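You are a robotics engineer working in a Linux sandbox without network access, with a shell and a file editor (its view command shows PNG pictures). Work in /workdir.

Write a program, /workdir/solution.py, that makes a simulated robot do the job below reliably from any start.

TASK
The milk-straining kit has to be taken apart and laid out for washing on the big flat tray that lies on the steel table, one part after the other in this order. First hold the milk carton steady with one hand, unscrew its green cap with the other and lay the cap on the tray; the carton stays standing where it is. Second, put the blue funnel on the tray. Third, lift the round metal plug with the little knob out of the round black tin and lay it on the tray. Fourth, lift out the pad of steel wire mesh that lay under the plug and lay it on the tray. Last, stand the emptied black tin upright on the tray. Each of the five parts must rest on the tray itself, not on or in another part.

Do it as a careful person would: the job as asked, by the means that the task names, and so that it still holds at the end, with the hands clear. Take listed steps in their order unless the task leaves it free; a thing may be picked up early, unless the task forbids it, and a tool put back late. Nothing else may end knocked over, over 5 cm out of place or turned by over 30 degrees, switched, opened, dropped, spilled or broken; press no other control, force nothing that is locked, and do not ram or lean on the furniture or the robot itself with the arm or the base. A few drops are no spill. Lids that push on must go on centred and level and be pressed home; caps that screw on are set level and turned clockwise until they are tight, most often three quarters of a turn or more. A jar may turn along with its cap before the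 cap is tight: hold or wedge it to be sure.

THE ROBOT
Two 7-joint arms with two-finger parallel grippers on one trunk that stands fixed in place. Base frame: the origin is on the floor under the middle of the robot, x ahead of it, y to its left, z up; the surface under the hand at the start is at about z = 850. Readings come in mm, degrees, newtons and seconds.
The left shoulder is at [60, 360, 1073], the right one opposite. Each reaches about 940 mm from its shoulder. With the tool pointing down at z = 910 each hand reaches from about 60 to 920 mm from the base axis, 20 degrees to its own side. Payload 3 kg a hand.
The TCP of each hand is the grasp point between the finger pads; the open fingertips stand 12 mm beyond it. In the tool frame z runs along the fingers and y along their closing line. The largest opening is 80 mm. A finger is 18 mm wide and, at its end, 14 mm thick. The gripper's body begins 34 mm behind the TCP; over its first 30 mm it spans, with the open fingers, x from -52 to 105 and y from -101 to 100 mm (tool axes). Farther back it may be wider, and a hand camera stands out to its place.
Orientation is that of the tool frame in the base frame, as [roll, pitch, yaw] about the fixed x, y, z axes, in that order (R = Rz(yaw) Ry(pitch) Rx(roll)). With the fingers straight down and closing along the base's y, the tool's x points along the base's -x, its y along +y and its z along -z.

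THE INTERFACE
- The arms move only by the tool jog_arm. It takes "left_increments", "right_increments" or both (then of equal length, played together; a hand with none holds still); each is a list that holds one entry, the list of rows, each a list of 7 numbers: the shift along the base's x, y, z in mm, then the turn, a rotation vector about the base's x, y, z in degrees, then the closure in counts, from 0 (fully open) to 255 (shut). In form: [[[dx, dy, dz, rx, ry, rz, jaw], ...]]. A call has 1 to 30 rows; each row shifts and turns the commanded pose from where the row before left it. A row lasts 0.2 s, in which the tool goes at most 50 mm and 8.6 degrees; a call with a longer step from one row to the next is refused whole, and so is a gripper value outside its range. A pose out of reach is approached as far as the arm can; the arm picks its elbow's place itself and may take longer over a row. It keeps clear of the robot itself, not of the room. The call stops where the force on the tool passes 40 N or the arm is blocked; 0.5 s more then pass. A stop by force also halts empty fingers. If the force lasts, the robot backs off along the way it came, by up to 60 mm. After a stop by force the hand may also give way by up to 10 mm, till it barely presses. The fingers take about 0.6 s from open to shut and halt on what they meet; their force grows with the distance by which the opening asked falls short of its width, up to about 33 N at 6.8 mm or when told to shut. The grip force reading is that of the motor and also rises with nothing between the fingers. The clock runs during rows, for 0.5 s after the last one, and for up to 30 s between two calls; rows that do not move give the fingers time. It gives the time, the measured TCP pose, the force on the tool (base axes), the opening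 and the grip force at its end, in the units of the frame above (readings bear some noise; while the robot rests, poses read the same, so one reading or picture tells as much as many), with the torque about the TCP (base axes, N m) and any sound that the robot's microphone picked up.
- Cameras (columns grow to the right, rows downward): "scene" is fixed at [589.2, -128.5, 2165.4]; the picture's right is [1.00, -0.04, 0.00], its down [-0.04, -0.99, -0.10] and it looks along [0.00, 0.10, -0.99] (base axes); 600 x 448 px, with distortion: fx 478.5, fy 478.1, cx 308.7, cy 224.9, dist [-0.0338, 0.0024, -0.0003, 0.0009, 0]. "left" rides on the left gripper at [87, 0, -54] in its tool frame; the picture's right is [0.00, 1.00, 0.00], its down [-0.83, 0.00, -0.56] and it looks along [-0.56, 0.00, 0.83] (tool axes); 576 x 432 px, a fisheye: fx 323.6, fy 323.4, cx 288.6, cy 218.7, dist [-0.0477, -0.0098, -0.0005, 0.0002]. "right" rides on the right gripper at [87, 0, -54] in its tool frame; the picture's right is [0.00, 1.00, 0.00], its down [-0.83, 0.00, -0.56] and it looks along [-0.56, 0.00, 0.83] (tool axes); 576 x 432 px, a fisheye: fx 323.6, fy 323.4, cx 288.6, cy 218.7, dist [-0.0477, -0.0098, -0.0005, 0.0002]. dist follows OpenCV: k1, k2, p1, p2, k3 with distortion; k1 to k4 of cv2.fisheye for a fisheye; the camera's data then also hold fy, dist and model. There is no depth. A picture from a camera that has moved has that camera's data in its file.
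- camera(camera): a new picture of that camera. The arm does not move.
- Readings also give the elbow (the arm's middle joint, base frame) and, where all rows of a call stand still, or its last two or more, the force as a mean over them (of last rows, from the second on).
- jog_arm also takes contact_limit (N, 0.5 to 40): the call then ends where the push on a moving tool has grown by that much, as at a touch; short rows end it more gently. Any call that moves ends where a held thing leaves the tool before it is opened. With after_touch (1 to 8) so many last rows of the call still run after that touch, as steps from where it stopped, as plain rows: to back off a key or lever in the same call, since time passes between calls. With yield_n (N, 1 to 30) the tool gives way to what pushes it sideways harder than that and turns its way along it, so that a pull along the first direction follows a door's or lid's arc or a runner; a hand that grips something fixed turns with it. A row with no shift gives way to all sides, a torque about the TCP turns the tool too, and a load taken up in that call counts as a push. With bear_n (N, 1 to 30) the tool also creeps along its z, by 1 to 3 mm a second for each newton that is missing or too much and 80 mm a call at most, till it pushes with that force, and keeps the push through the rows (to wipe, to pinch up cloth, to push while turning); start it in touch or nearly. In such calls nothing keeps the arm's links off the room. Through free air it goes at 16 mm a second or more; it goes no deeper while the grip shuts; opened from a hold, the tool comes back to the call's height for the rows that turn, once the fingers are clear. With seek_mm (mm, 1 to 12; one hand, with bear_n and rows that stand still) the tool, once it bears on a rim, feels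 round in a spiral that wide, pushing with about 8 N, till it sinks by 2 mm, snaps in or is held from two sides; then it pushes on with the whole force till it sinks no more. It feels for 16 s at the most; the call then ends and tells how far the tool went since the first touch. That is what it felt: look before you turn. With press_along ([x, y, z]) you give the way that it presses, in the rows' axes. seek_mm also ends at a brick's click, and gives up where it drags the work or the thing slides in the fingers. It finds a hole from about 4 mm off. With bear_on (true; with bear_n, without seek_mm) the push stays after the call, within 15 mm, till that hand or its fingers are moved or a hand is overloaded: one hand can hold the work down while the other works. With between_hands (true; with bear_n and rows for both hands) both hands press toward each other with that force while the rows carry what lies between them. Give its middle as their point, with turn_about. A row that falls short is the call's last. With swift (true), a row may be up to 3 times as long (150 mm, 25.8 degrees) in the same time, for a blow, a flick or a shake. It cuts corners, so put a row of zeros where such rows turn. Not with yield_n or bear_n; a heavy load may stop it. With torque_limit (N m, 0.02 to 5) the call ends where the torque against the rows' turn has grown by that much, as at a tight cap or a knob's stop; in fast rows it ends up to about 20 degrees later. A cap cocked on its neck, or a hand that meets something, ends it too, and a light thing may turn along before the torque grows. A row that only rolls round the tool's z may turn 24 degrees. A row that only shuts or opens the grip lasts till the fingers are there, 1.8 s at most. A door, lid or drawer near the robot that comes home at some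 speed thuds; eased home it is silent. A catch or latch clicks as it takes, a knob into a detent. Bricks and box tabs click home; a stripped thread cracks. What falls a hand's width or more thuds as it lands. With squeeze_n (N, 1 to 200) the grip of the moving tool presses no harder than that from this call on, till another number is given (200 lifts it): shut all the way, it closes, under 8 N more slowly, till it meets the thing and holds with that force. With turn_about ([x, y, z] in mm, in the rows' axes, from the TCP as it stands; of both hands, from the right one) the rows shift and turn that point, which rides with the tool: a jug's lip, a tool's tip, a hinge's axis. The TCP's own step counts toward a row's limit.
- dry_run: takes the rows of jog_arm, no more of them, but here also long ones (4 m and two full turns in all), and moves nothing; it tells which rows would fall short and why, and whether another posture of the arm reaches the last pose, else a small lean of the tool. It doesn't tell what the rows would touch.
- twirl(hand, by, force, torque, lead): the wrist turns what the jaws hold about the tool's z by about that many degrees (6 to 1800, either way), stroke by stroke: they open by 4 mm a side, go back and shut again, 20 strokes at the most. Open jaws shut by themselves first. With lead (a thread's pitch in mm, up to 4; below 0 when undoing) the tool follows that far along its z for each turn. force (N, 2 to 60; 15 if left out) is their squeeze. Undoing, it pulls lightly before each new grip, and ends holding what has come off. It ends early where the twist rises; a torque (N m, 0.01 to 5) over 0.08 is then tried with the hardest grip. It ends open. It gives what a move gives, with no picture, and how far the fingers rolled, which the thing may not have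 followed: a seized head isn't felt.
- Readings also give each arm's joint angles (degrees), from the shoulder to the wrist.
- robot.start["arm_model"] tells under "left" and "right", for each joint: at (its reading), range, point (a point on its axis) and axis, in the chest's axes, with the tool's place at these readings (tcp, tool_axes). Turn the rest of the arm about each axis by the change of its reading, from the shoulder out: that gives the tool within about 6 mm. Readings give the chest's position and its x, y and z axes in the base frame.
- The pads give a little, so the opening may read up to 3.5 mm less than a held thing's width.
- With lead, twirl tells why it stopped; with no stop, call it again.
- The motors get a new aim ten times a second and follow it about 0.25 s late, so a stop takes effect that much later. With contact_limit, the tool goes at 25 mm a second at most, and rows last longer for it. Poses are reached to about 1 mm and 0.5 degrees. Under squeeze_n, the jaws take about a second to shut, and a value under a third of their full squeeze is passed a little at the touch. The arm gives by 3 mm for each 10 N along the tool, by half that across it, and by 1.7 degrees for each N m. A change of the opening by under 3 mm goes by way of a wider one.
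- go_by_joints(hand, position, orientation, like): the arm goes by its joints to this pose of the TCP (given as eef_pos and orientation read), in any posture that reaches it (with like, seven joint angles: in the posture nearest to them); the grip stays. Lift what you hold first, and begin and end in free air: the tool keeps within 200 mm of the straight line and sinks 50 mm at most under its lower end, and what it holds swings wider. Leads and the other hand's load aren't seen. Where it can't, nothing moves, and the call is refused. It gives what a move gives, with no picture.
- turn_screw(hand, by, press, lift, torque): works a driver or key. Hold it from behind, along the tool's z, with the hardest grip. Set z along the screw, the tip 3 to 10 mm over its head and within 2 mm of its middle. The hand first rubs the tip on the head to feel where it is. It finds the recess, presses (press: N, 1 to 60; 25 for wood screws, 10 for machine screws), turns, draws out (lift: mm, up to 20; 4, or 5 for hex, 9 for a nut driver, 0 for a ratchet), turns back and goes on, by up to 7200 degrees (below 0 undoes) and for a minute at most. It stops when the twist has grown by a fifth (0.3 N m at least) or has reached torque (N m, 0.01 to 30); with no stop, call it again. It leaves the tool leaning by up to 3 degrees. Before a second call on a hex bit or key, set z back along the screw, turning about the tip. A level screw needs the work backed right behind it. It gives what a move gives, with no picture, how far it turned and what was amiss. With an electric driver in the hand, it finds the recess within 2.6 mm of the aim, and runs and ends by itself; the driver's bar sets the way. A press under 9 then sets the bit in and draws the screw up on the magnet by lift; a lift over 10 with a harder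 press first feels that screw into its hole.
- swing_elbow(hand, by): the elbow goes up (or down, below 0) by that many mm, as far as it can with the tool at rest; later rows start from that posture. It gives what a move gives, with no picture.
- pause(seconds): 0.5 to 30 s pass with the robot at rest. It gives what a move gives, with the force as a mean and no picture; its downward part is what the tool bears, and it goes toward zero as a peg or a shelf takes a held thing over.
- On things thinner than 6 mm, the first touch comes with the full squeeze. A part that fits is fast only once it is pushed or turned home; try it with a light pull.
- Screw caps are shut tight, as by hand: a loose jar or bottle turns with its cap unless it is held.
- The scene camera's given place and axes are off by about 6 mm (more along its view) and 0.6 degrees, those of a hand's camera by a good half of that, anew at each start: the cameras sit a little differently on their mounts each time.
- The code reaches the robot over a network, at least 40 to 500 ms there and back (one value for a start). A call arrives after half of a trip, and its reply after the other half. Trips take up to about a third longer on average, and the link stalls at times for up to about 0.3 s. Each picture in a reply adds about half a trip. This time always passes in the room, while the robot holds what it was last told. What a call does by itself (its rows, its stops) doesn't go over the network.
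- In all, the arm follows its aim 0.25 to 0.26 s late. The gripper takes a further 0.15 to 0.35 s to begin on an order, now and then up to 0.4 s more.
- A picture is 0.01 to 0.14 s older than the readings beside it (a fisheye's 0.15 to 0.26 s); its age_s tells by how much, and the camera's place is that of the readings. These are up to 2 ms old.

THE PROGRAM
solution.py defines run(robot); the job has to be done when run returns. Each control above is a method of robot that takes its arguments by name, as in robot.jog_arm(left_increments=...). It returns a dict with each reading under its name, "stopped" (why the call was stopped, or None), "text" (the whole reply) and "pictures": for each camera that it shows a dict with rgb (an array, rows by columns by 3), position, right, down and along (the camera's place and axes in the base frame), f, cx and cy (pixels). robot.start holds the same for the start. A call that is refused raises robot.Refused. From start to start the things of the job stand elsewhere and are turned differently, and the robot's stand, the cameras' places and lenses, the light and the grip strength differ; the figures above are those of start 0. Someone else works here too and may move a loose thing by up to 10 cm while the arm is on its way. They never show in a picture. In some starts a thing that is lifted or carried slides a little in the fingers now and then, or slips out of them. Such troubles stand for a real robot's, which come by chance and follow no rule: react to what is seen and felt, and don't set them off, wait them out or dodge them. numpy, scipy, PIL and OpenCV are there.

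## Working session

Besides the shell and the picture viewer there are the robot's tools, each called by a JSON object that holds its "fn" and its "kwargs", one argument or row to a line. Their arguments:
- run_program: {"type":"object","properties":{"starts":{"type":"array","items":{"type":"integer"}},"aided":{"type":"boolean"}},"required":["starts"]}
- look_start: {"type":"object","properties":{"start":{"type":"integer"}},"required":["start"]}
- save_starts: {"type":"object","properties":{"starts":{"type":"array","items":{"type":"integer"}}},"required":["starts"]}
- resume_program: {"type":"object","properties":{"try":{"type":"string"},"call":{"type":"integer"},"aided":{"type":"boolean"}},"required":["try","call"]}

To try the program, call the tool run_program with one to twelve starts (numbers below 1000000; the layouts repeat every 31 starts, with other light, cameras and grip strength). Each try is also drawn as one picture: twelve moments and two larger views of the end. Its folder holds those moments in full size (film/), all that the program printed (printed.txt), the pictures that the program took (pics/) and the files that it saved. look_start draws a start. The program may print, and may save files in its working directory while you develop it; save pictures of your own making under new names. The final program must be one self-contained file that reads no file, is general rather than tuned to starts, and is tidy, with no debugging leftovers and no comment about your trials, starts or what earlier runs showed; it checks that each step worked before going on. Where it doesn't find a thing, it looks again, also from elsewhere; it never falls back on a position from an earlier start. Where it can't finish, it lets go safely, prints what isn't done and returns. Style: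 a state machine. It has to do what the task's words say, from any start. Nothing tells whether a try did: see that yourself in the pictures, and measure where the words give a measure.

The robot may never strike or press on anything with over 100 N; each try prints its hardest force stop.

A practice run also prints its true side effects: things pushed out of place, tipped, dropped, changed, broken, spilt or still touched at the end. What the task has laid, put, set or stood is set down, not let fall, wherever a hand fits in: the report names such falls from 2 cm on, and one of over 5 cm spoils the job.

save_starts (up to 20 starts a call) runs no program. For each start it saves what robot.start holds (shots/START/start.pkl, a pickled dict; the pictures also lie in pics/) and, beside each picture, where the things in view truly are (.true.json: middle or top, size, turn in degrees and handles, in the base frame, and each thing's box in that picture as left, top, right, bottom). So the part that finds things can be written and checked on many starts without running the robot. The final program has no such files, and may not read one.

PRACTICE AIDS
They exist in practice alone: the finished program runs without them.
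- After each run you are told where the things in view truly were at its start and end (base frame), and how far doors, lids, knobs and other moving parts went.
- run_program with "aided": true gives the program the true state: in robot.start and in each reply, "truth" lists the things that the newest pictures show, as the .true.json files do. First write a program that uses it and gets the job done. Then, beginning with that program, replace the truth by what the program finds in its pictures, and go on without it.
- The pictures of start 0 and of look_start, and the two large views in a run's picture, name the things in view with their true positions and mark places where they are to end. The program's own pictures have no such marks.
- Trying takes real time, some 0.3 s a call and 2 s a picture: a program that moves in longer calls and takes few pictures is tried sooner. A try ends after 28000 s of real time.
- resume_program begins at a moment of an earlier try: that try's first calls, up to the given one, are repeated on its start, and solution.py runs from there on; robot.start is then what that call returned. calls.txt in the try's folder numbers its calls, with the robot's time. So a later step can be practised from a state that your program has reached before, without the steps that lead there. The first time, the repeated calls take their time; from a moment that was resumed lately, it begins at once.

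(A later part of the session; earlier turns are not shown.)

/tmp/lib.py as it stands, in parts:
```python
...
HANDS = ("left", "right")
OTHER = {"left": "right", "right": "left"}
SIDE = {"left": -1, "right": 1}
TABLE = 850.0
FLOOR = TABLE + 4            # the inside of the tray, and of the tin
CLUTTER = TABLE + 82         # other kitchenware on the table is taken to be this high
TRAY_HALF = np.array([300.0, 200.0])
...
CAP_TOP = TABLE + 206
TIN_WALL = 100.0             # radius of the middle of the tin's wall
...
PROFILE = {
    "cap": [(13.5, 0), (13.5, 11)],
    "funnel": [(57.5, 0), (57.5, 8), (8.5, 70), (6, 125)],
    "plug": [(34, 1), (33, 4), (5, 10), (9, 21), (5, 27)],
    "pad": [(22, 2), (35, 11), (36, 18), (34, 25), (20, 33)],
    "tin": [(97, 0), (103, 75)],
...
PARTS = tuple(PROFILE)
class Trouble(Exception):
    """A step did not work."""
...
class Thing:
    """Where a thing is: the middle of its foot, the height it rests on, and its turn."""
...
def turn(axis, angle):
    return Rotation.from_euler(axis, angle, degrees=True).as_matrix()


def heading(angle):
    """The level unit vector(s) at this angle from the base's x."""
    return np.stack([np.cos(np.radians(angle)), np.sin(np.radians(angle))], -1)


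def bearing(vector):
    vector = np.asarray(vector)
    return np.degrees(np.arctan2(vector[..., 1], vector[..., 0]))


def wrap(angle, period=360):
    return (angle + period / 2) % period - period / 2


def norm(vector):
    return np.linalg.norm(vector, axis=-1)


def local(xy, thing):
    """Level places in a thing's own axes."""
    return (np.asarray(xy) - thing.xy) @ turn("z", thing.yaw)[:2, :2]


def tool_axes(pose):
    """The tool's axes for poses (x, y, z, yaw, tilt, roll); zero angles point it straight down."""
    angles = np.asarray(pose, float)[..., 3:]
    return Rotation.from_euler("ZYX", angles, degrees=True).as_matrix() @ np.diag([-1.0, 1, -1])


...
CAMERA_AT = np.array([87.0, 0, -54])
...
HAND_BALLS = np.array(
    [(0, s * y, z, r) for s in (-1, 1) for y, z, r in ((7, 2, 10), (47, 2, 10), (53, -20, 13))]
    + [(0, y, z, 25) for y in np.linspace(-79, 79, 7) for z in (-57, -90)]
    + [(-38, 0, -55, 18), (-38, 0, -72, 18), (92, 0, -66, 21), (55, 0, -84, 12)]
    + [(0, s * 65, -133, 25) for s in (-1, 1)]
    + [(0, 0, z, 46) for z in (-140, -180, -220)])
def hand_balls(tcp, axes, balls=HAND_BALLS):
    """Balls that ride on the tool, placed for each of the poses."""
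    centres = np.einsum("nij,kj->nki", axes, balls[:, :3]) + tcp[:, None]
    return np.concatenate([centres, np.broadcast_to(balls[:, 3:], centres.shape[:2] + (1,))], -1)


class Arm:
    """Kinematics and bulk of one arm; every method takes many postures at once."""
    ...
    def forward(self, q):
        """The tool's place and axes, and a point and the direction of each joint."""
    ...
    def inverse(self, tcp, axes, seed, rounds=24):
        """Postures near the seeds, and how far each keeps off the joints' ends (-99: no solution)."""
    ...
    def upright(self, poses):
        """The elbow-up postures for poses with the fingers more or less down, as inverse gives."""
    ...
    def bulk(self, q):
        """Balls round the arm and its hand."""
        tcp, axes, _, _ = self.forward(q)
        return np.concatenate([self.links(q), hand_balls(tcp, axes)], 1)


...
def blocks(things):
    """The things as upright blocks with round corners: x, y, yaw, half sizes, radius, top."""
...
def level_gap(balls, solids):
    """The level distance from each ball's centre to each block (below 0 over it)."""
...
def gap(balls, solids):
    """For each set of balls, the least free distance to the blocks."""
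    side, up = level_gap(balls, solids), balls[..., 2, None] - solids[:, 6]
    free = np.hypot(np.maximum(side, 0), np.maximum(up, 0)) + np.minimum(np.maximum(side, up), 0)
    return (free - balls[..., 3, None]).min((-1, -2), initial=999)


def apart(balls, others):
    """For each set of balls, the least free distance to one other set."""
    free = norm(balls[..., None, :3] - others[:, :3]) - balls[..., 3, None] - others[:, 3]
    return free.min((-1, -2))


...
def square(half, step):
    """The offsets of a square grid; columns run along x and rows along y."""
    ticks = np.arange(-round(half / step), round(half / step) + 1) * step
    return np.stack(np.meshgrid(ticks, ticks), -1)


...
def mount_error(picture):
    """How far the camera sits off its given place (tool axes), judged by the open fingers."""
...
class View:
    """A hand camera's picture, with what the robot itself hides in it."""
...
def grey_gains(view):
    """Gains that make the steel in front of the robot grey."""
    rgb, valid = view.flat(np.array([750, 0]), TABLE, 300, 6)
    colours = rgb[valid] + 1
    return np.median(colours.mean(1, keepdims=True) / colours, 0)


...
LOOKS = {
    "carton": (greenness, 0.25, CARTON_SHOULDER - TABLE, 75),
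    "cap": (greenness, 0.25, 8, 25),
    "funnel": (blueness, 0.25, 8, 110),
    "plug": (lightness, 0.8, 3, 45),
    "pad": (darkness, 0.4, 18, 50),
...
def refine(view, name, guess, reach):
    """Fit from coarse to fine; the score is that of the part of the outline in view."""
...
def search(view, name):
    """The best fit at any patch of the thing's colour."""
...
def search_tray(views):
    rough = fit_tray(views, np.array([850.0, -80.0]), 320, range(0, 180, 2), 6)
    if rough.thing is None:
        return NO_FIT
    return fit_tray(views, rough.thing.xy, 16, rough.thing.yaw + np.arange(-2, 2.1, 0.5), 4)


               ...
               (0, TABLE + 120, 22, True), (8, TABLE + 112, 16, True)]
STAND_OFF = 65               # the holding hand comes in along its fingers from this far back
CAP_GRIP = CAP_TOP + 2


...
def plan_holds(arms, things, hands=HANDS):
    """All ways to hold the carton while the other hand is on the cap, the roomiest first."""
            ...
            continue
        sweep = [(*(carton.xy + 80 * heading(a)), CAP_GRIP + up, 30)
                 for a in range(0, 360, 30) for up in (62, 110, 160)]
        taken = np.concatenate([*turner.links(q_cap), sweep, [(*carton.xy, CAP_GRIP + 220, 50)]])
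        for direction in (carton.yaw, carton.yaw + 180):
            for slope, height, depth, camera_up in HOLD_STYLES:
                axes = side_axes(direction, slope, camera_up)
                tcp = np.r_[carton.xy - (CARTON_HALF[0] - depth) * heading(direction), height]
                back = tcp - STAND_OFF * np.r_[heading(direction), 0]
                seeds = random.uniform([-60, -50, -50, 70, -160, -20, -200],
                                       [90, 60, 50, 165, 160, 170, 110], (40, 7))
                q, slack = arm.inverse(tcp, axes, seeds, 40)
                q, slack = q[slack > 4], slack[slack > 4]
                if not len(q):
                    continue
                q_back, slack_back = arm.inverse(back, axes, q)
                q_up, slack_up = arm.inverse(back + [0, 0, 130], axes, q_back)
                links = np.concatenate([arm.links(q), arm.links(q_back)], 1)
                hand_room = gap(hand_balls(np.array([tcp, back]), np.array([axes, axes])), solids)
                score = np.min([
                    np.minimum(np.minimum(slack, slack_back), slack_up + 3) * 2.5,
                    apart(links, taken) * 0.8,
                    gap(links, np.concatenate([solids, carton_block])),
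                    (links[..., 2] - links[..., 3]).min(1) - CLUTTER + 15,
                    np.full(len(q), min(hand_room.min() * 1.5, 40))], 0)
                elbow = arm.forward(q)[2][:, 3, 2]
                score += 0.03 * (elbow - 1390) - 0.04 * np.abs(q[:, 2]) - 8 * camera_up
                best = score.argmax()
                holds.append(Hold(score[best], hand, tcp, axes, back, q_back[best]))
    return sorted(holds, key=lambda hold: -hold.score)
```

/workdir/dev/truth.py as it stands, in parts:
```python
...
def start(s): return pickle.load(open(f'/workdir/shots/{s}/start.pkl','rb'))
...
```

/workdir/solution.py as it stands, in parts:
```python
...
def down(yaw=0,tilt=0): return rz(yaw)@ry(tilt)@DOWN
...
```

```bash
cd /workdir; python3 - <<'EOF'
p='src/d_plan.py'; s=open(p).read()
s=s.replace("""STAND_OFF = 65               # the holding hand comes in along its fingers from this far back
CAP_GRIP = CAP_TOP + 2
""","""HOLD_ENTRIES = [(65, 0), (48, 0), (60, 30), (55, 55)]     # it comes in from so far back and up
CAP_GRIP = CAP_TOP + 2
TRAVEL = CAP_TOP + 55        # at this height an empty hand passes over everything
REACH = 790                  # level distance from the shoulder at which a hand can still set down
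""")
s=s.replace("""                back = tcp - STAND_OFF * np.r_[heading(direction), 0]
""","""                backs = [tcp + np.r_[-far * heading(direction), up] for far, up in HOLD_ENTRIES]
                rooms = [gap(hand_balls(np.linspace(tcp, back, 4), np.array([axes] * 4)), solids).min()
                         for back in backs]
                entry = np.argmax(np.minimum(rooms, 27) - 1.5 * np.arange(len(rooms)))
                back = backs[entry]
""")
s=s.replace("""                hand_room = gap(hand_balls(np.array([tcp, back]), np.array([axes, axes])), solids)
""","")
s=s.replace("min(hand_room.min() * 1.5, 40))], 0)","min(rooms[entry] * 1.5, 40) - entry)], 0)")
s=s.replace("back + [0, 0, 130]","np.r_[back[:2], TRAVEL + 40]")
s+='''def yaws_for(arm, xy):
    """The turns of the tool that are worth trying over a place."""
    return bearing(xy - arm.shoulder) + arm.side * np.arange(-105, 200, 15)


def room(arm, poses, solids, other, load=None):
    """How much room the arm has at each pose, from its joints' ends, the things and the other arm."""
    q, slack = arm.upright(poses)
    balls = arm.bulk(q)
    if load is not None:
        balls = np.concatenate([balls, hand_balls(poses[:, :3], tool_axes(poses), load)], 1)
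    return np.min([slack * 4, gap(balls, solids), apart(balls, other) - 10], 0)


def plan_look(arm, target, height, now, solids, other):
    """A pose whose camera looks at the target from that height, from straight above if it can."""
    poses, costs = [], []
    for lean, tilt in ((0, 18), (0, 30), (16, 0), (30, 0)):
        for yaw in yaws_for(arm, target[:2]):
            for up in (0, 50, 100):
                angles = [yaw, tilt, 0]
                back = (height + up - target[2]) * np.tan(np.radians(lean))
                eye = np.r_[target[:2] - back * heading(yaw), height + up]
                poses.append(np.r_[eye - tool_axes(np.r_[eye, angles]) @ CAMERA_AT, angles])
                costs.append(lean * 0.7 + tilt * 0.1 + up * 0.1 + abs(yaw - now[3]) * 0.04)
    poses = np.array(poses)
    rooms = room(arm, poses, solids, other)
    best = np.argmax(np.minimum(rooms, 35) - costs - 100 * (rooms < 10))
    return poses[best] if rooms[best] >= 10 else None


def lift_needed(balls, solids, tray):
    """By how much each set of balls has to rise to pass over the things and the clutter."""
    side = level_gap(balls, solids)
    margin = np.where(solids[:, 6] > CLUTTER, 30, 18)
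    over = np.where(side < balls[..., 3, None] + margin, solids[:, 6], TABLE).max(-1)
    on_tray = (np.abs(local(balls[..., :2], tray)) + balls[..., 3, None] < TRAY_HALF).all(-1)
    over = np.where(on_tray, over, np.maximum(over, CLUTTER))
    return (over + 14 - balls[..., 2] + balls[..., 3]).max(-1)


def plan_path(arm, start, goal, things, other, load=None):
    """Poses from start to goal: an empty hand passes over everything, a load is carried low."""
    solids, count = blocks(things), 22
    line = goal[:2] - start[:2]
    across = heading(bearing(line) + 90)
    bends = [(0.5, 0)] + [(t, d * s) for t in (0.3, 0.7) for d in (70, 150, 240) for s in (-1, 1)]
    best, best_cost = None, np.inf
    for t, aside in bends:
        corners = np.array([start[:2], start[:2] + line * t + across * aside, goal[:2]])
        gone = np.r_[0, np.cumsum(norm(np.diff(corners, axis=0)) + 1e-3)]
        path = np.linspace(start, goal, count)
        for i in (0, 1):
            path[:, i] = np.interp(np.linspace(0, gone[-1], count), gone, corners[:, i])
        path[:, 2] = np.maximum(path[:, 2], TRAVEL) if load is None else min(start[2], goal[2])
        for _ in range(2):
            balls = arm.bulk(arm.upright(path)[0])
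            if load is not None:
                balls = np.concatenate([balls, hand_balls(path[:, :3], tool_axes(path), load)], 1)
            path[:, 2] += np.maximum(lift_needed(balls, solids, things["tray"]), 0)
        z = np.r_[start[2], ndimage.maximum_filter1d(path[:, 2], 3), goal[2]]
        if load is not None:
            z = np.minimum(np.maximum.accumulate(z), np.maximum.accumulate(z[::-1])[::-1])
        path[:, 2] = z[1:-1]
        path = np.array([start, *path, goal])
        q, slack = arm.upright(path[1:])
        free = apart(arm.bulk(q), other)
        cost = norm(np.diff(path[:, :3], axis=0)).sum() + 3 * path[:, 2].mean()
        cost += 15 * max(35 - free[2:].min(), 0) + 15 * max(6 - slack.min(), 0)
        if slack.min() > 1.2 and free.min() > min(12, free[0] - 1) and cost < best_cost:
            best, best_cost = path, cost
            if load is None and aside == 0 and free.min() > 35:
                break
    return best


def plan_swing(arm, start, goal, solids, other):
    """Postures that lead from one to another by the joints, clear of the things and the other arm."""
    random = np.random.default_rng(0)
    best, best_score = None, 15
    for spread in [0] + [25] * 40:
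        via = np.clip((start + goal) / 2 + random.normal(0, 1, 7) * spread, arm.low + 5, arm.high - 5)
        way = np.r_[np.linspace(start, via, 12), np.linspace(via, goal, 12)]
        balls = arm.bulk(way)
        own = apart(balls[:, -len(HAND_BALLS):], np.array([(*arm.shoulder, z, 80) for z in (900, 1073)]))
        height = (balls[:, 4:, 2] - balls[:, 4:, 3]).min() - CLUTTER
        score = min(gap(balls, solids).min(), apart(balls, other).min(), own.min(), height, 60)
        score -= spread * 0.5
        if score > best_score:
            best, best_score = way[[6, 12, 18, 23]], score
    return best


# How each part is gripped: height of the TCP over its foot, opening on the way down,
# squeeze, and the least and greatest opening that mean it is held.
Grip = namedtuple("Grip", "height opening squeeze least most")
GRIPS = {"cap": Grip(14, 56, 25, 20, 31), "funnel": Grip(102, 60, 25, 9, 24),
         "plug": Grip(23, 50, 30, 12, 24), "pad": Grip(17, 80, 5, 35, 74),
         "tin": Grip(50, 44, 200, 1.5, 12)}


def underside(opening):
    """Points of the hand (tool axes) that would meet the tin first."""
    half = opening / 2
    points = [(17, y, -34) for y in np.linspace(0, 92, 24)] + [(17, 97, -37), (20, 101, -45)]
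    points += [(9, half + 14, 12), (9, half + 14, -4), (10, half + 26, -22)]
    points += [(-x, y, z) for x, y, z in points]
    points += [(-53, 18, -43), (74, 13, -63), (93, 13, -49), (111, 13, -71)]
    return np.array(points + [(x, -y, z) for x, y, z in points])


def inside(thing, tin):
    return norm(thing.xy - tin.xy) < TIN_WALL


def plan_grasp(arm, part, things, now, other):
    """The best pose to grip a part, and its score; below 0 there is none."""
    thing, grip, tin = things[part], GRIPS[part], things["tin"]
    yaws = yaws_for(arm, thing.xy)
    height = thing.z + grip.height
    beside = {n: t for n, t in things.items() if n not in (part, "tray")}
    if part == "tin":
        poses = np.array([[*(thing.xy + side * TIN_WALL * heading(yaw + 90)), height, yaw, 0, 0]
                          for yaw in yaws for side in (-1, 1)])
        costs = 0.02 * norm(poses[:, :2] - arm.shoulder)
    elif inside(thing, tin):
        beside = {n: t for n, t in beside.items() if not inside(t, tin)}
        poses = np.array([[*thing.xy, height, yaw, 0, roll] for yaw in yaws for roll in (0, -10, 10)])
        points = np.einsum("nij,kj->nki", tool_axes(poses), underside(grip.opening))
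        walled = norm(points[..., :2] + thing.xy - tin.xy) > TIN_WALL - 4
        lowest = np.where(walled, tin.z + 76, FLOOR + 2) - points[..., 2]
        poses[:, 2] = np.maximum(height, lowest.max(1))
        costs = 2 * (poses[:, 2] - height + grip.opening / 2 * np.sin(np.radians(np.abs(poses[:, 5]))))
    else:
        poses = np.array([[*thing.xy, max(height, thing.z + 14), yaw, 0, 0] for yaw in yaws])
        costs = np.zeros(len(poses))
    solids = blocks(beside)
    rooms = np.minimum(room(arm, poses, solids, other), room(arm, poses + [0, 0, 80, 0, 0, 0], solids, other))
    scores = np.minimum(rooms, 40) - (costs - costs.min()) - 0.03 * np.abs(poses[:, 3] - now[3])
    best = np.argmax(scores - 1000 * (rooms < 6))
    return poses[best], max(scores[best], 0) if rooms[best] >= 6 else -1


def load_balls(part, foot, pose):
    """Balls round the foot of a held part, in the tool's axes."""
    radius = 78 if part == "funnel" else np.max(PROFILE[part], 0)[0]
    ring = heading(np.arange(0, 360, 20 if radius > 50 else 60)) * max(radius - 10, 0)
    points = np.c_[np.r_[ring, ring[::2] / 2], np.full(len(ring) * 3 // 2, 10)] + foot
    return np.c_[(points - pose[:3]) @ tool_axes(pose), np.full(len(points), 10)]


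# The radius that each part claims on the tray, with room for the fingers.
CLAIM = {"cap": 25, "funnel": 78, "plug": 42, "pad": 55, "tin": 108}


def plan_layout(arms, things, hands, barred):
    """A spot on the tray for each part in hands (part: the hands that can bring it), and the cost.

    The first part keeps off the barred spots; parts that are not listed stay where they are.
    """
    tray = things["tray"]
    grid = square(TRAY_HALF[0], 12).reshape(-1, 2)
    grid = grid[(np.abs(grid) < TRAY_HALF - 30).all(1)]
    spots = grid @ turn("z", tray.yaw)[:2, :2].T + tray.xy

    def squeeze(slack):
        return np.exp(np.clip(-slack / 12, -20, 12))

    def crowding(part, name, xy):
        need = CLAIM[part] + CLAIM.get(name, 120) + 22 * ("funnel" in (part, name))
        return squeeze(norm(spots - xy) - need)

    alone = {}
    for part, able in hands.items():
        far = np.min([norm(spots - arms[hand].shoulder) for hand in able], 0) - 95 * (part == "tin")
        alone[part] = squeeze((TRAY_HALF - np.abs(grid)).min(1) - 16 - CLAIM[part])
        alone[part] += squeeze((REACH - far) * 2 + 12) + far / 1500
        for name, thing in things.items():
            if name not in hands and name != "tray":
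                alone[part] += crowding(part, name, thing.xy)
    for spot in barred:
        alone[next(iter(hands))] += 1e4 * (norm(spots - spot) < 35)
    random = np.random.default_rng(0)
    best, best_cost = None, np.inf
    for _ in range(40):
        chosen = {}
        for part in list(random.permutation(list(hands))) * 5:
            costs = alone[part] + sum(crowding(part, name, spots[i])
                                      for name, i in chosen.items() if name != part)
            chosen[part] = np.argmin(costs if part in chosen else costs * random.uniform(1, 6, len(costs)))
        cost = sum(alone[part][i] + sum(crowding(part, name, spots[j])[i] / 2
                                        for name, j in chosen.items() if name != part)
                   for part, i in chosen.items())
        if cost < best_cost:
            best, best_cost = chosen, cost
    return {part: spots[i] for part, i in best.items()}, best_cost


def able_hands(arms, thing):
    """The hands that can be expected to reach a thing that stands on the table."""
    able = [hand for hand in HANDS if 300 < norm(thing.xy - arms[hand].shoulder) < 760]
    return able or list(HANDS)


'''
open(p,'w').write(s)
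EOF
cat > src/e_body.py <<'EOF'
# ---------------------------------------------------------------------------- motions

class Slipped(Trouble):
    """The held part has left the fingers."""


def closure(opening):
    return float(np.clip(255 * (1 - opening / 80), 0, 255))


class Body:
    """The robot's readings, pictures and plain motions."""

    def __init__(self, robot):
        self.robot, self.reading = robot, robot.start
        self.arms = {hand: Arm(robot.start, hand) for hand in HANDS}
        self.jaw = {hand: 0.0 for hand in HANDS}
        self.errors = {hand: None for hand in HANDS}
        self.gains = {}

    def tcp(self, hand):
        return np.array(self.reading[hand + "_eef_pos"])

    def axes(self, hand):
        return turn("xyz", self.reading[hand + "_orientation"])

    def joints(self, hand):
        return np.array(self.reading[hand + "_joint angles"])

    def opening(self, hand):
        return self.reading[hand + "_grip_width"]

    def pose(self, hand):
        """The pose as tool_axes takes it, with the yaw counted on as the wrist is wound."""
        angles = Rotation.from_matrix(self.axes(hand) @ np.diag([-1.0, 1, -1])).as_euler("ZYX", degrees=True)
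        q = self.joints(hand)
        wound = SIDE[hand] * (q[0] + q[2] - q[6])
        angles[0] = wound + wrap(angles[0] - wound)
        return np.r_[self.tcp(hand), angles]

    def other(self, hand):
        """The bulk of the arm that is not this hand's."""
        return self.arms[OTHER[hand]].bulk(self.joints(OTHER[hand]))[0]

    def view(self, hand, picture=None):
        """A new picture; the first one with open fingers also sets the camera's place and colours."""
        picture = picture or self.robot.camera(camera=hand)["pictures"][hand]
        if self.errors[hand] is None and self.opening(hand) > 78:
            self.errors[hand] = mount_error(picture)
        error = np.zeros(3) if self.errors[hand] is None else self.errors[hand]
        if hand not in self.gains:
            self.gains[hand] = grey_gains(View(picture, error, 1, self.opening(hand), self.other(hand)))
        return View(picture, error, self.gains[hand], self.opening(hand), self.other(hand))

    def call(self, control, **arguments):
        """Run a control and keep its readings; tells why it was stopped, if it was."""
        try:
            self.reading = getattr(self.robot, control)(**arguments)
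        except self.robot.Refused as refusal:
            raise Trouble(f"{control} was refused: {refusal}") from None
        return self.reading["stopped"]

    def jog(self, hand, places, frames, **limits):
        """One row to each place and frame in turn; tells whether a touch ended it."""
        places, frames = np.array([self.tcp(hand), *places]), np.array([self.axes(hand), *frames])
        twists = Rotation.from_matrix(frames[1:] @ frames[:-1].transpose(0, 2, 1)).as_rotvec(degrees=True)
        rows = np.c_[np.diff(places, axis=0), twists, np.full(len(twists), self.jaw[hand])].tolist()
        for first in range(0, len(rows), 30):
            stopped = self.call("jog_arm", **{hand + "_increments": [rows[first:first + 30]]}, **limits)
            if stopped and "left the tool" in stopped:
                raise Slipped(f"the part slipped from the {hand} hand")
            if stopped and "as much as was asked" in stopped:
                return True
            if stopped:
                raise Trouble(f"the {hand} arm was stopped: {stopped}")
        if norm(self.tcp(hand) - places[-1]) > 10:
            raise Trouble(f"the {hand} arm fell short")
        return False

    def follow(self, hand, path, step=42):
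        """Go through the poses, starting and ending gently, and come to rest."""
        path = np.array([self.pose(hand), *path])
        change = np.diff(path, axis=0)
        rows = np.r_[0, np.cumsum(np.maximum(norm(change[:, :3]) / step, norm(change[:, 3:]) / 7.5) + 1e-6)]
        speeds = np.r_[0.5, np.ones(int(rows[-1])), 0.5, 0.15, 0, 0]
        ticks = np.cumsum(speeds) / speeds.sum() * rows[-1]
        poses = np.stack([np.interp(ticks, rows, column) for column in path.T], 1)
        self.jog(hand, poses[:, :3], tool_axes(poses))

    def slide(self, hand, place, axes=None, step=20, touch=None):
        """Go straight to a place; with touch (N), tells whether something was met on the way."""
        ends = np.array([self.axes(hand), self.axes(hand) if axes is None else axes])
        twist = Rotation.from_matrix(ends[1] @ ends[0].T).as_rotvec(degrees=True)
        count = int(max(norm(place - self.tcp(hand)) / step, norm(twist) / 4)) + 1
        share = np.r_[np.arange(1, count + 1) / count, 1][:, None]
        frames = Rotation.from_rotvec(share * twist, degrees=True).as_matrix() @ ends[0]
        limits = {"contact_limit": touch} if touch else {}
        return self.jog(hand, self.tcp(hand) + share * (place - self.tcp(hand)), frames, **limits)

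    def feel(self, hand, place, axes=None, step=4, touch=3):
        """Slide until something is met; a touch counts only if a second push gets no farther."""
        while self.slide(hand, place, axes, step, touch):
            met = self.tcp(hand)
            if norm(place - met) < 2:
                return False
            probe = met + (place - met) * min(1, 5 / norm(place - met))
            if self.slide(hand, probe, axes, 1, touch) and norm(self.tcp(hand) - met) < 3:
                self.slide(hand, met, axes)
                return True
        return False

    def rise(self, hand, by, step=20):
        self.slide(hand, self.tcp(hand) + [0, 0, by], step=step)

    def grip(self, hand, opening, squeeze=200):
        """Open or shut the fingers; gives the opening that they came to."""
        self.jaw[hand] = closure(opening)
        rows = [[0, 0, 0, 0, 0, 0, self.jaw[hand]]] * (4 if squeeze < 8 else 1)
        self.call("jog_arm", **{hand + "_increments": [rows]}, squeeze_n=squeeze)
        return self.opening(hand)

    def swing(self, hand, postures):
        """Go through the postures by the joints."""
        for q, tcp, axes in zip(postures, *self.arms[hand].forward(postures)[:2]):
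            angles = Rotation.from_matrix(axes @ turn("y", 1e-3)).as_euler("xyz", degrees=True)
            stopped = self.call("go_by_joints", hand=hand, position=tcp.tolist(),
                                orientation=angles.tolist(), like=q.tolist())
            if stopped:
                raise Trouble(f"the {hand} arm was stopped: {stopped}")


EOF
cat > src/f_job.py <<'EOF'
# ---------------------------------------------------------------------------- the job

PARKED = {hand: np.array([380, -SIDE[hand] * 520, 1300, SIDE[hand] * 30, 0, 0.0]) for hand in HANDS}
LOOKOUTS = [(330, 230, 1330, 0, 0), (420, 200, 1330, 0, 30), (560, 210, 1280, 0, 0), (330, 330, 1250, -35, 10)]
TRUSTED = {"carton": 0.3, "cap": 0.3, "funnel": 0.35, "plug": 0.25, "pad": 0.25, "tin": 0.35, "tray": 0.35}

Load = namedtuple("Load", "hand part offset balls")


class Job:
    """The state machine: each state is a method that returns the next state."""

    def __init__(self, robot):
        self.body = Body(robot)
        self.arms = self.body.arms
        self.things = {}         # where everything rests, as last seen
        self.done = []           # the parts that lie on the tray
        self.hold = None         # set while a hand is at the carton
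        self.load = None         # set while a part is in a hand

    @property
    def part(self):
        return next((part for part in PARTS if part not in self.done), None)

    def run(self):
        state, troubles = self.survey, 0
        while state:
            try:
                state = state()
            except Trouble as trouble:
                print(f"{state.__name__} ({self.part}): {trouble}")
                troubles += 1
                state = None

    # ---- moving about

    def travel(self, hand, goal):
        load = self.load.balls if self.load and self.load.hand == hand else None
        path = plan_path(self.arms[hand], self.body.pose(hand), goal, self.things, self.body.other(hand), load)
        if path is None:
            raise Trouble(f"no clear way for the {hand} hand")
        self.body.follow(hand, path, 42 if load is None else 28)

    def park(self, hand):
        if norm(self.body.tcp(hand) - PARKED[hand][:3]) > 20:
            self.travel(hand, PARKED[hand])

    def swing(self, hand, goal):
        way = plan_swing(self.arms[hand], self.body.joints(hand), goal, blocks(self.things), self.body.other(hand))
        if way is None:
            raise Trouble(f"no clear way for the {hand} arm")
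        self.body.swing(hand, way)

    # ---- looking

    def look_at(self, hand, name):
        """A picture from above the place where the thing was last seen."""
        thing = self.things[name]
        target = np.r_[thing.xy, thing.z + LOOKS[name][2]]
        pose = plan_look(self.arms[hand], target, 1250 if name == "carton" else 1200,
                         self.body.pose(hand), blocks(self.things), self.body.other(hand))
        if pose is None:
            raise Trouble(f"the {hand} hand has no view of the {name}")
        self.travel(hand, pose)
        return self.body.view(hand)

    def note(self, name, found):
        """Keep a fit if it is good; gives how far the thing is from where it was thought to be."""
        if found.score < TRUSTED[name]:
            return None
        before = self.things.get(name, found.thing)
        self.things[name] = found.thing
        return norm(found.thing.xy - before.xy)

    def spot(self, view, name, reach=115):
        return self.note(name, refine(view, name, self.things[name], reach))

    # ---- states

    def survey(self):
        """Find the tray, the carton, the funnel and the tin."""
        for hand in HANDS:
            self.body.view(hand, self.body.robot.start["pictures"][hand])
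        views = []
        for x, y, z, yaw, tilt in LOOKOUTS:
            for hand in HANDS:
                self.body.follow(hand, [[x, -SIDE[hand] * y, z, -SIDE[hand] * yaw, tilt, 0]])
            views += [self.body.view(hand) for hand in HANDS]
            self.note("tray", search_tray(views))
            for name in ("carton", "funnel", "tin"):
                self.note(name, max((search(view, name) for view in views), key=lambda f: f.score))
            if len(self.things) == 4:
                return self.reach_carton
        raise Trouble("not everything was found")

    def reach_carton(self):
        """Bring one hand to the side of the carton."""
        turner = OTHER[plan_holds(self.arms, self.things)[0].hand]
        self.park(OTHER[turner])
        view = self.look_at(turner, "carton")
        if self.spot(view, "carton") is None:
            raise Trouble("the carton is not where it was")
        for name in ("funnel", "tin"):
            self.spot(view, name)
        self.park(turner)
        for hold in plan_holds(self.arms, self.things):
            if hold.score < 5:
                break
            arm = self.arms[hold.hand]
            for height in (TRAVEL + 40, TRAVEL + 90, TRAVEL + 150):
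                q, slack = arm.inverse(np.r_[hold.back[:2], height], hold.axes, hold.joints)
                way = plan_swing(arm, self.body.joints(hold.hand), q[0], blocks(self.things),
                                 self.body.other(hold.hand))
                if slack[0] > 2 and way is not None:
                    self.hold = hold
                    self.body.swing(hold.hand, way)
                    if self.body.feel(hold.hand, hold.back, hold.axes, step=10, touch=5):
                        raise Trouble("something is in the way beside the carton")
                    return self.hold_carton
        raise Trouble("no way to hold the carton")

    def hold_carton(self):
        """See from above that the carton is still there, then close the fingers on it."""
        hand, before = self.hold.hand, self.things["carton"]
        moved = self.spot(self.look_at(OTHER[hand], "carton"), "carton")
        carton = self.things["carton"]
        twist = wrap(carton.yaw - before.yaw, 180)
        if moved is None or moved > 12 or abs(twist) > 5:
            raise Trouble("the carton has moved")
        shift, axes = np.r_[carton.xy - before.xy, 0], turn("z", twist) @ self.hold.axes
        self.hold = self.hold._replace(back=self.hold.back + shift, axes=axes)
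        self.body.slide(hand, self.hold.back, axes)
        if self.body.feel(hand, self.hold.tcp + shift, axes, step=3, touch=2):
            raise Trouble("the fingers met the carton on the way in")
        if not 54 < self.body.grip(hand, 0, squeeze=25) < 66:
            raise Trouble("the fingers did not close on the carton")
        return self.unscrew

    def unscrew(self):
        """Turn the cap off the held carton and lift it clear."""
        hand = OTHER[self.hold.hand]
        if self.spot(self.body.view(hand), "carton", 20) is None:
            raise Trouble("the held carton is not seen")
        xy = self.things["carton"].xy
        yaws = yaws_for(self.arms[hand], xy)[1:-1]
        pose = np.r_[xy, CAP_GRIP, min(yaws, key=lambda yaw: abs(yaw - self.body.pose(hand)[3])), 0, 0]
        self.body.jaw[hand] = closure(GRIPS["cap"].opening)
        self.travel(hand, pose + [0, 0, 55, 0, 0, 0])
        self.body.slide(hand, pose[:3] + [0, 0, 18], tool_axes(pose))
        if self.body.feel(hand, pose[:3], tool_axes(pose)):
            raise Trouble("the fingers met something over the cap")
        for _ in range(3):
            stopped = self.body.call("twirl", hand=hand, by=-720, force=30, torque=1.0, lead=-3)
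            if stopped and "come off" in stopped:
                break
        else:
            raise Trouble("the cap did not come off")
        self.body.jaw[hand] = closure(0)
        self.things["cap"] = Thing(self.body.tcp(hand)[:2], self.body.tcp(hand)[2] - 13)
        self.take_up(hand, "cap", 30)
        return self.place

    def take_up(self, hand, part, by):
        """Lift the gripped part and make sure that it has come along."""
        pose, thing = self.body.pose(hand), self.things.pop(part)
        foot = np.r_[thing.xy, thing.z]
        self.load = Load(hand, part, (foot - pose[:3]) @ turn("z", pose[3]), load_balls(part, foot, pose))
        self.body.rise(hand, by, step=10)
        self.check_load()

    def check_load(self):
        if self.body.opening(self.load.hand) < GRIPS[self.load.part].least:
            raise Slipped(f"the {self.load.part} is no longer in the hand")

    def leave_carton(self):
        """Open the holding hand and take it away."""
        hand, arm = self.hold.hand, self.arms[self.hold.hand]
        self.body.grip(hand, 80)
        self.body.slide(hand, self.hold.back, self.hold.axes, step=10)
        if not self.load:
            self.park(OTHER[hand])
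        home = arm.upright(PARKED[hand])[0][0]
        for height in (TRAVEL + 40, TRAVEL + 90, TRAVEL + 150):
            self.body.slide(hand, np.r_[self.hold.back[:2], height], step=30)
            way = plan_swing(arm, self.body.joints(hand), home, blocks(self.things), self.body.other(hand))
            if way is not None:
                self.body.swing(hand, way)
                self.hold = None
                return
        raise Trouble("no way back from the carton")

    def hands_for_layout(self, hand):
        """Which hands can bring each part that is still to go on the tray."""
        hands = {self.part: [hand]}
        for part in PARTS:
            if part not in self.done and part != self.part:
                hands[part] = able_hands(self.arms, self.things.get(part, self.things["tin"]))
        return hands

    def choose_grasp(self, hands=HANDS):
        """The hand and pose that suit the part and its way to the tray best."""
        options = []
        for hand in hands:
            other = self.arms[OTHER[hand]]
            idle = other.bulk(other.upright(PARKED[OTHER[hand]])[0])[0]
            pose, score = plan_grasp(self.arms[hand], self.part, self.things, self.body.pose(hand), idle)
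            if score >= 0:
                crowding = plan_layout(self.arms, self.things, self.hands_for_layout(hand), [])[1]
                far = norm(pose[:2] - self.arms[hand].shoulder)
                options.append((score - 8 * crowding - 0.02 * far, hand, pose))
        if not options:
            raise Trouble(f"neither hand can get at the {self.part}")
        return max(options, key=lambda option: option[0])[1:]

    def pick(self):
        """Look at the next part, grip it and lift it."""
        part, grip = self.part, GRIPS[self.part]
        if part not in self.things:
            self.things[part] = Thing(self.things["tin"].xy, FLOOR + 35 * (part == "plug"))
        hand, _ = self.choose_grasp()
        self.park(OTHER[hand])
        self.body.jaw[hand] = closure(80)
        view = self.look_at(hand, part)
        for name in ("carton", "tin"):
            self.spot(view, name)
        if self.spot(view, part) is None:
            raise Trouble(f"the {part} is not where it was")
        _, pose = self.choose_grasp([hand])
        hover = np.r_[pose[:2], max(pose[2] + 50, TABLE + 115), pose[3:]]
        self.travel(hand, hover)
        view, before = self.body.view(hand), self.things[part]
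        moved = self.spot(view, part, 30)
        if moved is None or moved > 12:
            raise Trouble(f"the {part} has moved")
        pose[:2] += self.things[part].xy - before.xy
        self.body.jaw[hand] = closure(grip.opening)
        self.body.slide(hand, np.r_[pose[:2], hover[2] - 12], tool_axes(pose), step=4)
        if self.body.feel(hand, pose[:3], tool_axes(pose)) and self.body.tcp(hand)[2] > pose[2] + 10:
            raise Trouble(f"the fingers met something over the {part}")
        if not grip.least < self.body.grip(hand, 0, grip.squeeze) < grip.most:
            raise Trouble(f"the fingers did not close on the {part}")
        self.take_up(hand, part, 25)
        return self.place

    def plan_setdown(self):
        """A pose in which the load rests on a free spot of the tray, and the way to just over it."""
        hand, arm, barred = self.load.hand, self.arms[self.load.hand], []
        now, other = self.body.pose(hand), self.body.other(hand)
        solids = blocks({n: t for n, t in self.things.items() if n != "tray"})
        for _ in range(12):
            spots, crowding = plan_layout(self.arms, self.things, self.hands_for_layout(hand), barred)
            if crowding > 60:
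                break
            spot = np.r_[spots[self.part], FLOOR]
            poses = np.array([[*(spot - turn("z", yaw) @ self.load.offset), yaw, *np.round(now[4:] / 5) * 5]
                              for yaw in yaws_for(arm, spot[:2])])
            rooms = room(arm, poses, solids, other)
            scores = np.minimum(rooms, 40) - 0.05 * np.abs(poses[:, 3] - now[3])
            scores -= 0.3 * np.maximum(norm(poses[:, :2] - arm.shoulder) - 740, 0)
            for i in np.argsort(-scores)[:3]:
                over = poses[i] + [0, 0, 30, 0, 0, 0]
                path = plan_path(arm, now, over, self.things, other, self.load.balls) if rooms[i] > 12 else None
                if path is not None:
                    return poses[i], path
            barred.append(spot[:2])
        raise Trouble(f"no spot on the tray for the {self.part}")

    def place(self):
        """Carry the load to the tray and set it down."""
        hand, part = self.load.hand, self.load.part
        pose, path = self.plan_setdown()
        self.body.follow(hand, path, step=28)
        self.check_load()
        landed = self.body.feel(hand, pose[:3] - [0, 0, 0 if part == "pad" else 8], tool_axes(pose),
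                                step=2, touch=6 if part == "tin" else 2.5)
        self.check_load()
        if not landed and part != "pad":
            raise Trouble(f"the {part} did not touch the tray")
        self.body.grip(hand, min(self.body.opening(hand) + 30, 80))
        self.things[part] = Thing((pose[:3] + turn("z", pose[3]) @ self.load.offset)[:2], FLOOR)
        self.load = None
        self.body.rise(hand, 60)
        return lambda: self.confirm(hand)

    def confirm(self, hand):
        """See that the part lies on the tray."""
        self.body.grip(hand, 80)
        self.spot(self.body.view(hand), self.part, 25)
        self.done.append(self.part)
        if self.hold:
            self.leave_carton()
        return self.pick if self.part else self.finish

    def finish(self):
        for hand in HANDS:
            self.park(hand)
        for hand in HANDS:
            self.body.view(hand)


def run(robot):
    Job(robot).run()
EOF
cat > dev/hook.py <<'EOF'


# ======================= development logging =======================
import pickle as _pk, time as _time
np.set_printoptions(precision=1,suppress=True,linewidth=170)
_N={'carton':'long life milk carton','funnel':'funnel','tray':'baking tray','tin':'cake tin','plug':'plug','pad':'steel scourer','cap':'lid'}
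_T={}; _C={'n':0,'job':None}
def _truth(rep):
    for t in (rep.get('truth') or []):
        for k,v in _N.items():
            if t['name']==v:
                o=_T.get(k); j=_C['job']
                held=j and j.load and j.load.part==k
                if o and not held and np.linalg.norm(np.subtract(o['centre'],t['centre']))>3: print('   TRUTH moved',k,o['centre'],'->',t['centre'],'yaw',t['yaw'],'tilt',t['tilt'])
                _T[k]=t
def _txy(n):
    t=_T[n]; xy=np.array(t['centre'][:2],float)
    return xy-10*heading(t['yaw']) if n=='funnel' and t['tilt']<20 else xy
class _Rob:
    def __init__(s,r): s.r=r; s.start=r.start; s.Refused=r.Refused; _truth(r.start)
    def __getattr__(s,name):
        def f(**kw):
            _C['n']+=1
            rep=getattr(s.r,name)(**kw); _truth(rep)
            if name!='camera':
                h=kw.get('hand') or ('left' if 'left_increments' in kw else 'right')
                rows=kw.get(h+'_increments',[[]])[0]
                odd=[l[:170] for l in rep['text'].split('\n') if not l.startswith(('left_','right_','chest','t:','stopped','left joints allow','right joints allow'))]
                print(f"  {_C['n']} t={rep['t']} {name[:3]}{len(rows)} {h[0]}",np.array(rep[h+'_eef_pos']),'F',np.array(rep[h+'_contact_force']),'w',rep[h+'_grip_width'],rep[h+'_grip_force'],'q',np.round(rep[h+'_joint angles']).astype(int),(rep['stopped'] or '')[:90],odd or '')
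            return rep
        return f
_view=Body.view
def _v(s,hand,picture=None):
    v=_view(s,hand,picture); j=_C['job']
    _pk.dump(dict(pic=v.picture,error=s.errors[hand],gains=s.gains[hand],opening=s.opening(hand),hiding=v.hiding,truth=dict(_T),part=j.part,state=_C.get('state'),hand=hand,
        things={k:(t.xy,t.z,t.yaw,t.lying) for k,t in j.things.items()}),open(f"v{_C['n']:03d}_{hand[0]}_{_C.get('state')}_{j.part}.pkl",'wb'))
    return v
Body.view=_v
_note=Job.note
def _n(s,name,found):
    if found.thing is None: print('     see',name,'none')
    else: print(f'     see {name} {found.score:.2f} seen {found.seen:.2f}',found.thing.xy,f'z {found.thing.z:.0f} yaw {found.thing.yaw:.1f}','lying'*found.thing.lying,*(('err',found.thing.xy-_txy(name),f"{wrap(found.thing.yaw-_T[name]['yaw'],180):.1f}"*(name in('tray','carton'))) if name in _T else ()))
    return _note(s,name,found)
Job.note=_n
def _wrapstate(name):
    f=getattr(Job,name)
    def g(s,*a,**k):
        _C['state']=name; print('STATE',name,s.part,f'cpu {_time.process_time():.0f}'); return f(s,*a,**k)
    g.__name__=name; setattr(Job,name,g)
for _s in ('survey','reach_carton','hold_carton','unscrew','pick','place','confirm','finish','leave_carton','recover','find','inspect','give_up','release_carton'):
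    if hasattr(Job,_s): _wrapstate(_s)
_run=run
def run(robot):
    init=Job.__init__
    def i(s,r): init(s,r); _C['job']=s
    Job.__init__=i; _run(_Rob(robot)); print('END',_C['job'].done)
EOF
cat > build.sh <<'EOF'
#!/bin/bash
cd /workdir; cat src/[a-f]_*.py > /tmp/lib.py
if [ "$1" = final ]; then cp /tmp/lib.py solution.py; else cat /tmp/lib.py dev/hook.py > solution.py; fi
python3 -m py_compile solution.py; rm -rf __pycache__
EOF
chmod +x build.sh; ./build.sh
```

```text
(no output)
```

{"fn": "run_program", "kwargs": {
  "starts": [0],
  "aided": true
}}

```text
start 0: the program ran to its end; ended at 144 s after 57 calls; force stops 0; side effects: none; picture: runs/008_start0/film.png
truly, at the start (base frame, mm): long life milk carton middle [475.0, 45.0, 951.0], turned 71.0 degrees; funnel middle [364.0, -254.0, 912.0], turned -91.0 degrees; baking tray middle [872.0, 0.0, 860.0], turned 14.0 degrees; plug middle [370.0, 250.0, 902.0], turned -90.0 degrees; steel scourer middle [370.0, 250.0, 871.0], turned -90.0 degrees; cake tin middle [370.0, 250.0, 887.0], turned -90.0 degrees; lid middle [475.0, 45.0, 1051.0], turned 71.0 degrees; pastry brush middle [620.0, 400.0, 855.0], turned -78.0 degrees
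truly, at the end (base frame, mm): long life milk carton middle [475.0, 45.0, 951.0], turned 72.0 degrees; funnel middle [798.0, -127.0, 916.0], turned -94.0 degrees; baking tray middle [872.0, 0.0, 860.0], turned 14.0 degrees; plug middle [370.0, 250.0, 902.0], turned -90.0 degrees; steel scourer middle [370.0, 250.0, 871.0], turned -90.0 degrees; cake tin middle [370.0, 250.0, 887.0], turned -90.0 degrees; lid middle [680.0, -195.0, 859.0], turned 72.0 degrees
[  -4   -8   -2  124   58  100 -110]  
  39 t=108.4 go_0 l [ 471.1  306.1 1194.3] F [0.1 0.8 0.8] w 80.2 0.0 q [-12 -16   0 122  40  99 -93]  
  40 t=109.7 go_0 l [ 434.9  425.6 1239.7] F [-0.9  0.6  0.1] w 80.2 0.0 q [-20 -25   0 119  18  98 -73]  
  41 t=111.1 go_0 l [ 379.7  520.4 1300. ] F [-0.4 -0.5 -0.3] w 80.2 0.1 q [-25 -33  -1 117   0  96 -56]  
STATE pick funnel cpu 8
  42 t=114.9 jog13 r [ 415.3 -206.4 1121.3] F [ 0.2 -0.8 -0.1] w 79.9 0.0 q [-23 -26  41 128  10  89 -24]  
     see carton 0.12 seen 0.59 [378.6  -5.5] z 850 yaw 88.5  err [-96.4 -50.5] 16.5
     see tin 0.45 seen 0.48 [377.5 227.9] z 850 yaw 0.0  err [  7.5 -22.1] 
     see funnel 0.63 seen 1.00 [ 363.2 -245.1] z 850 yaw 0.0  err [-1.  -1.1] 
  44 t=118.2 jog10 r [ 364.  -244.6 1003.2] F [ 0.   0.1 -0.7] w 79.9 0.1 q [-13 -43  36 162  27  58 -37]  
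     see funnel 0.55 seen 1.00 [ 362.9 -244.8] z 850 yaw 0.0  err [-1.3 -0.8] 
  46 t=120.1 jog5 r [ 363.1 -244.5  990.3] F [-1.2  0.3  0.4] w 59.9 0.0 q [-13 -41  36 163  28  56 -36]  
  47 t=122.9 jog11 r [ 361.4 -245.7  951.5] F [0.5 0.4 0.1] w 59.9 0.0 q [-13 -36  39 166  30  47 -37]  
  48 t=125.3 jog1 r [ 361.4 -245.8  951.5] F [-0.6 -0.7  0.2] w 16.5 23.8 q [-13 -36  39 166  30  47 -37]  
  49 t=126.8 jog4 r [ 361.9 -245.3  976.6] F [ 0.  -0.5  0. ] w 16.5 24.1 q [-13 -40  38 164  29  53 -37]  
STATE place funnel cpu 9
  50 t=133.1 jog25 r [ 793.7 -119.5  984.9] F [ 0.4  0.5 -0.2] w 16.5 24.2 q [  0  54  35  56 -28  78  -5]  
  51 t=137.1 jog20 r [ 795.5 -119.   955.9] F [-0.1  0.3  0.2] w 16.5 24.5 q [  0  55  34  57 -28  75  -4] stopped in row 17 (right hand): the force on the tool changed by as much as was asked; the 
  52 t=138.4 jog6 r [ 794.7 -119.3  955.7] F [-0.3 -0.4  0.3] w 16.5 24.0 q [  0  55  34  58 -28  74  -4] stopped in row 4 (right hand): the force on the tool changed by as much as was asked; the  
  53 t=139.4 jog2 r [ 795.7 -118.8  955.7] F [-1.1  0.   0.1] w 16.5 23.8 q [  0  55  34  58 -28  74  -4]  
  54 t=140.7 jog1 r [ 795.8 -118.9  955.9] F [ 0.2 -0.3  0.6] w 46.5 0.1 q [  0  55  34  58 -28  74  -4]  
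  55 t=142.3 jog5 r [ 795.8 -118.5 1015. ] F [ 0.7  0.1 -0.4] w 46.5 0.1 q [  1  53  34  52 -27  81  -6]  
STATE confirm funnel cpu 10
  56 t=144.0 jog1 r [ 795.8 -118.5 1014.9] F [ 1.2 -0.1  0.1] w 79.6 0.1 q [  1  53  34  52 -27  81  -6]  
     see funnel 0.51 seen 1.00 [ 797.4 -118.1] z 854 yaw 0.0  err [-1.3 -1.1] 
STATE pick plug cpu 10
pick (plug): no clear way for the right hand
END ['cap', 'funnel']
```

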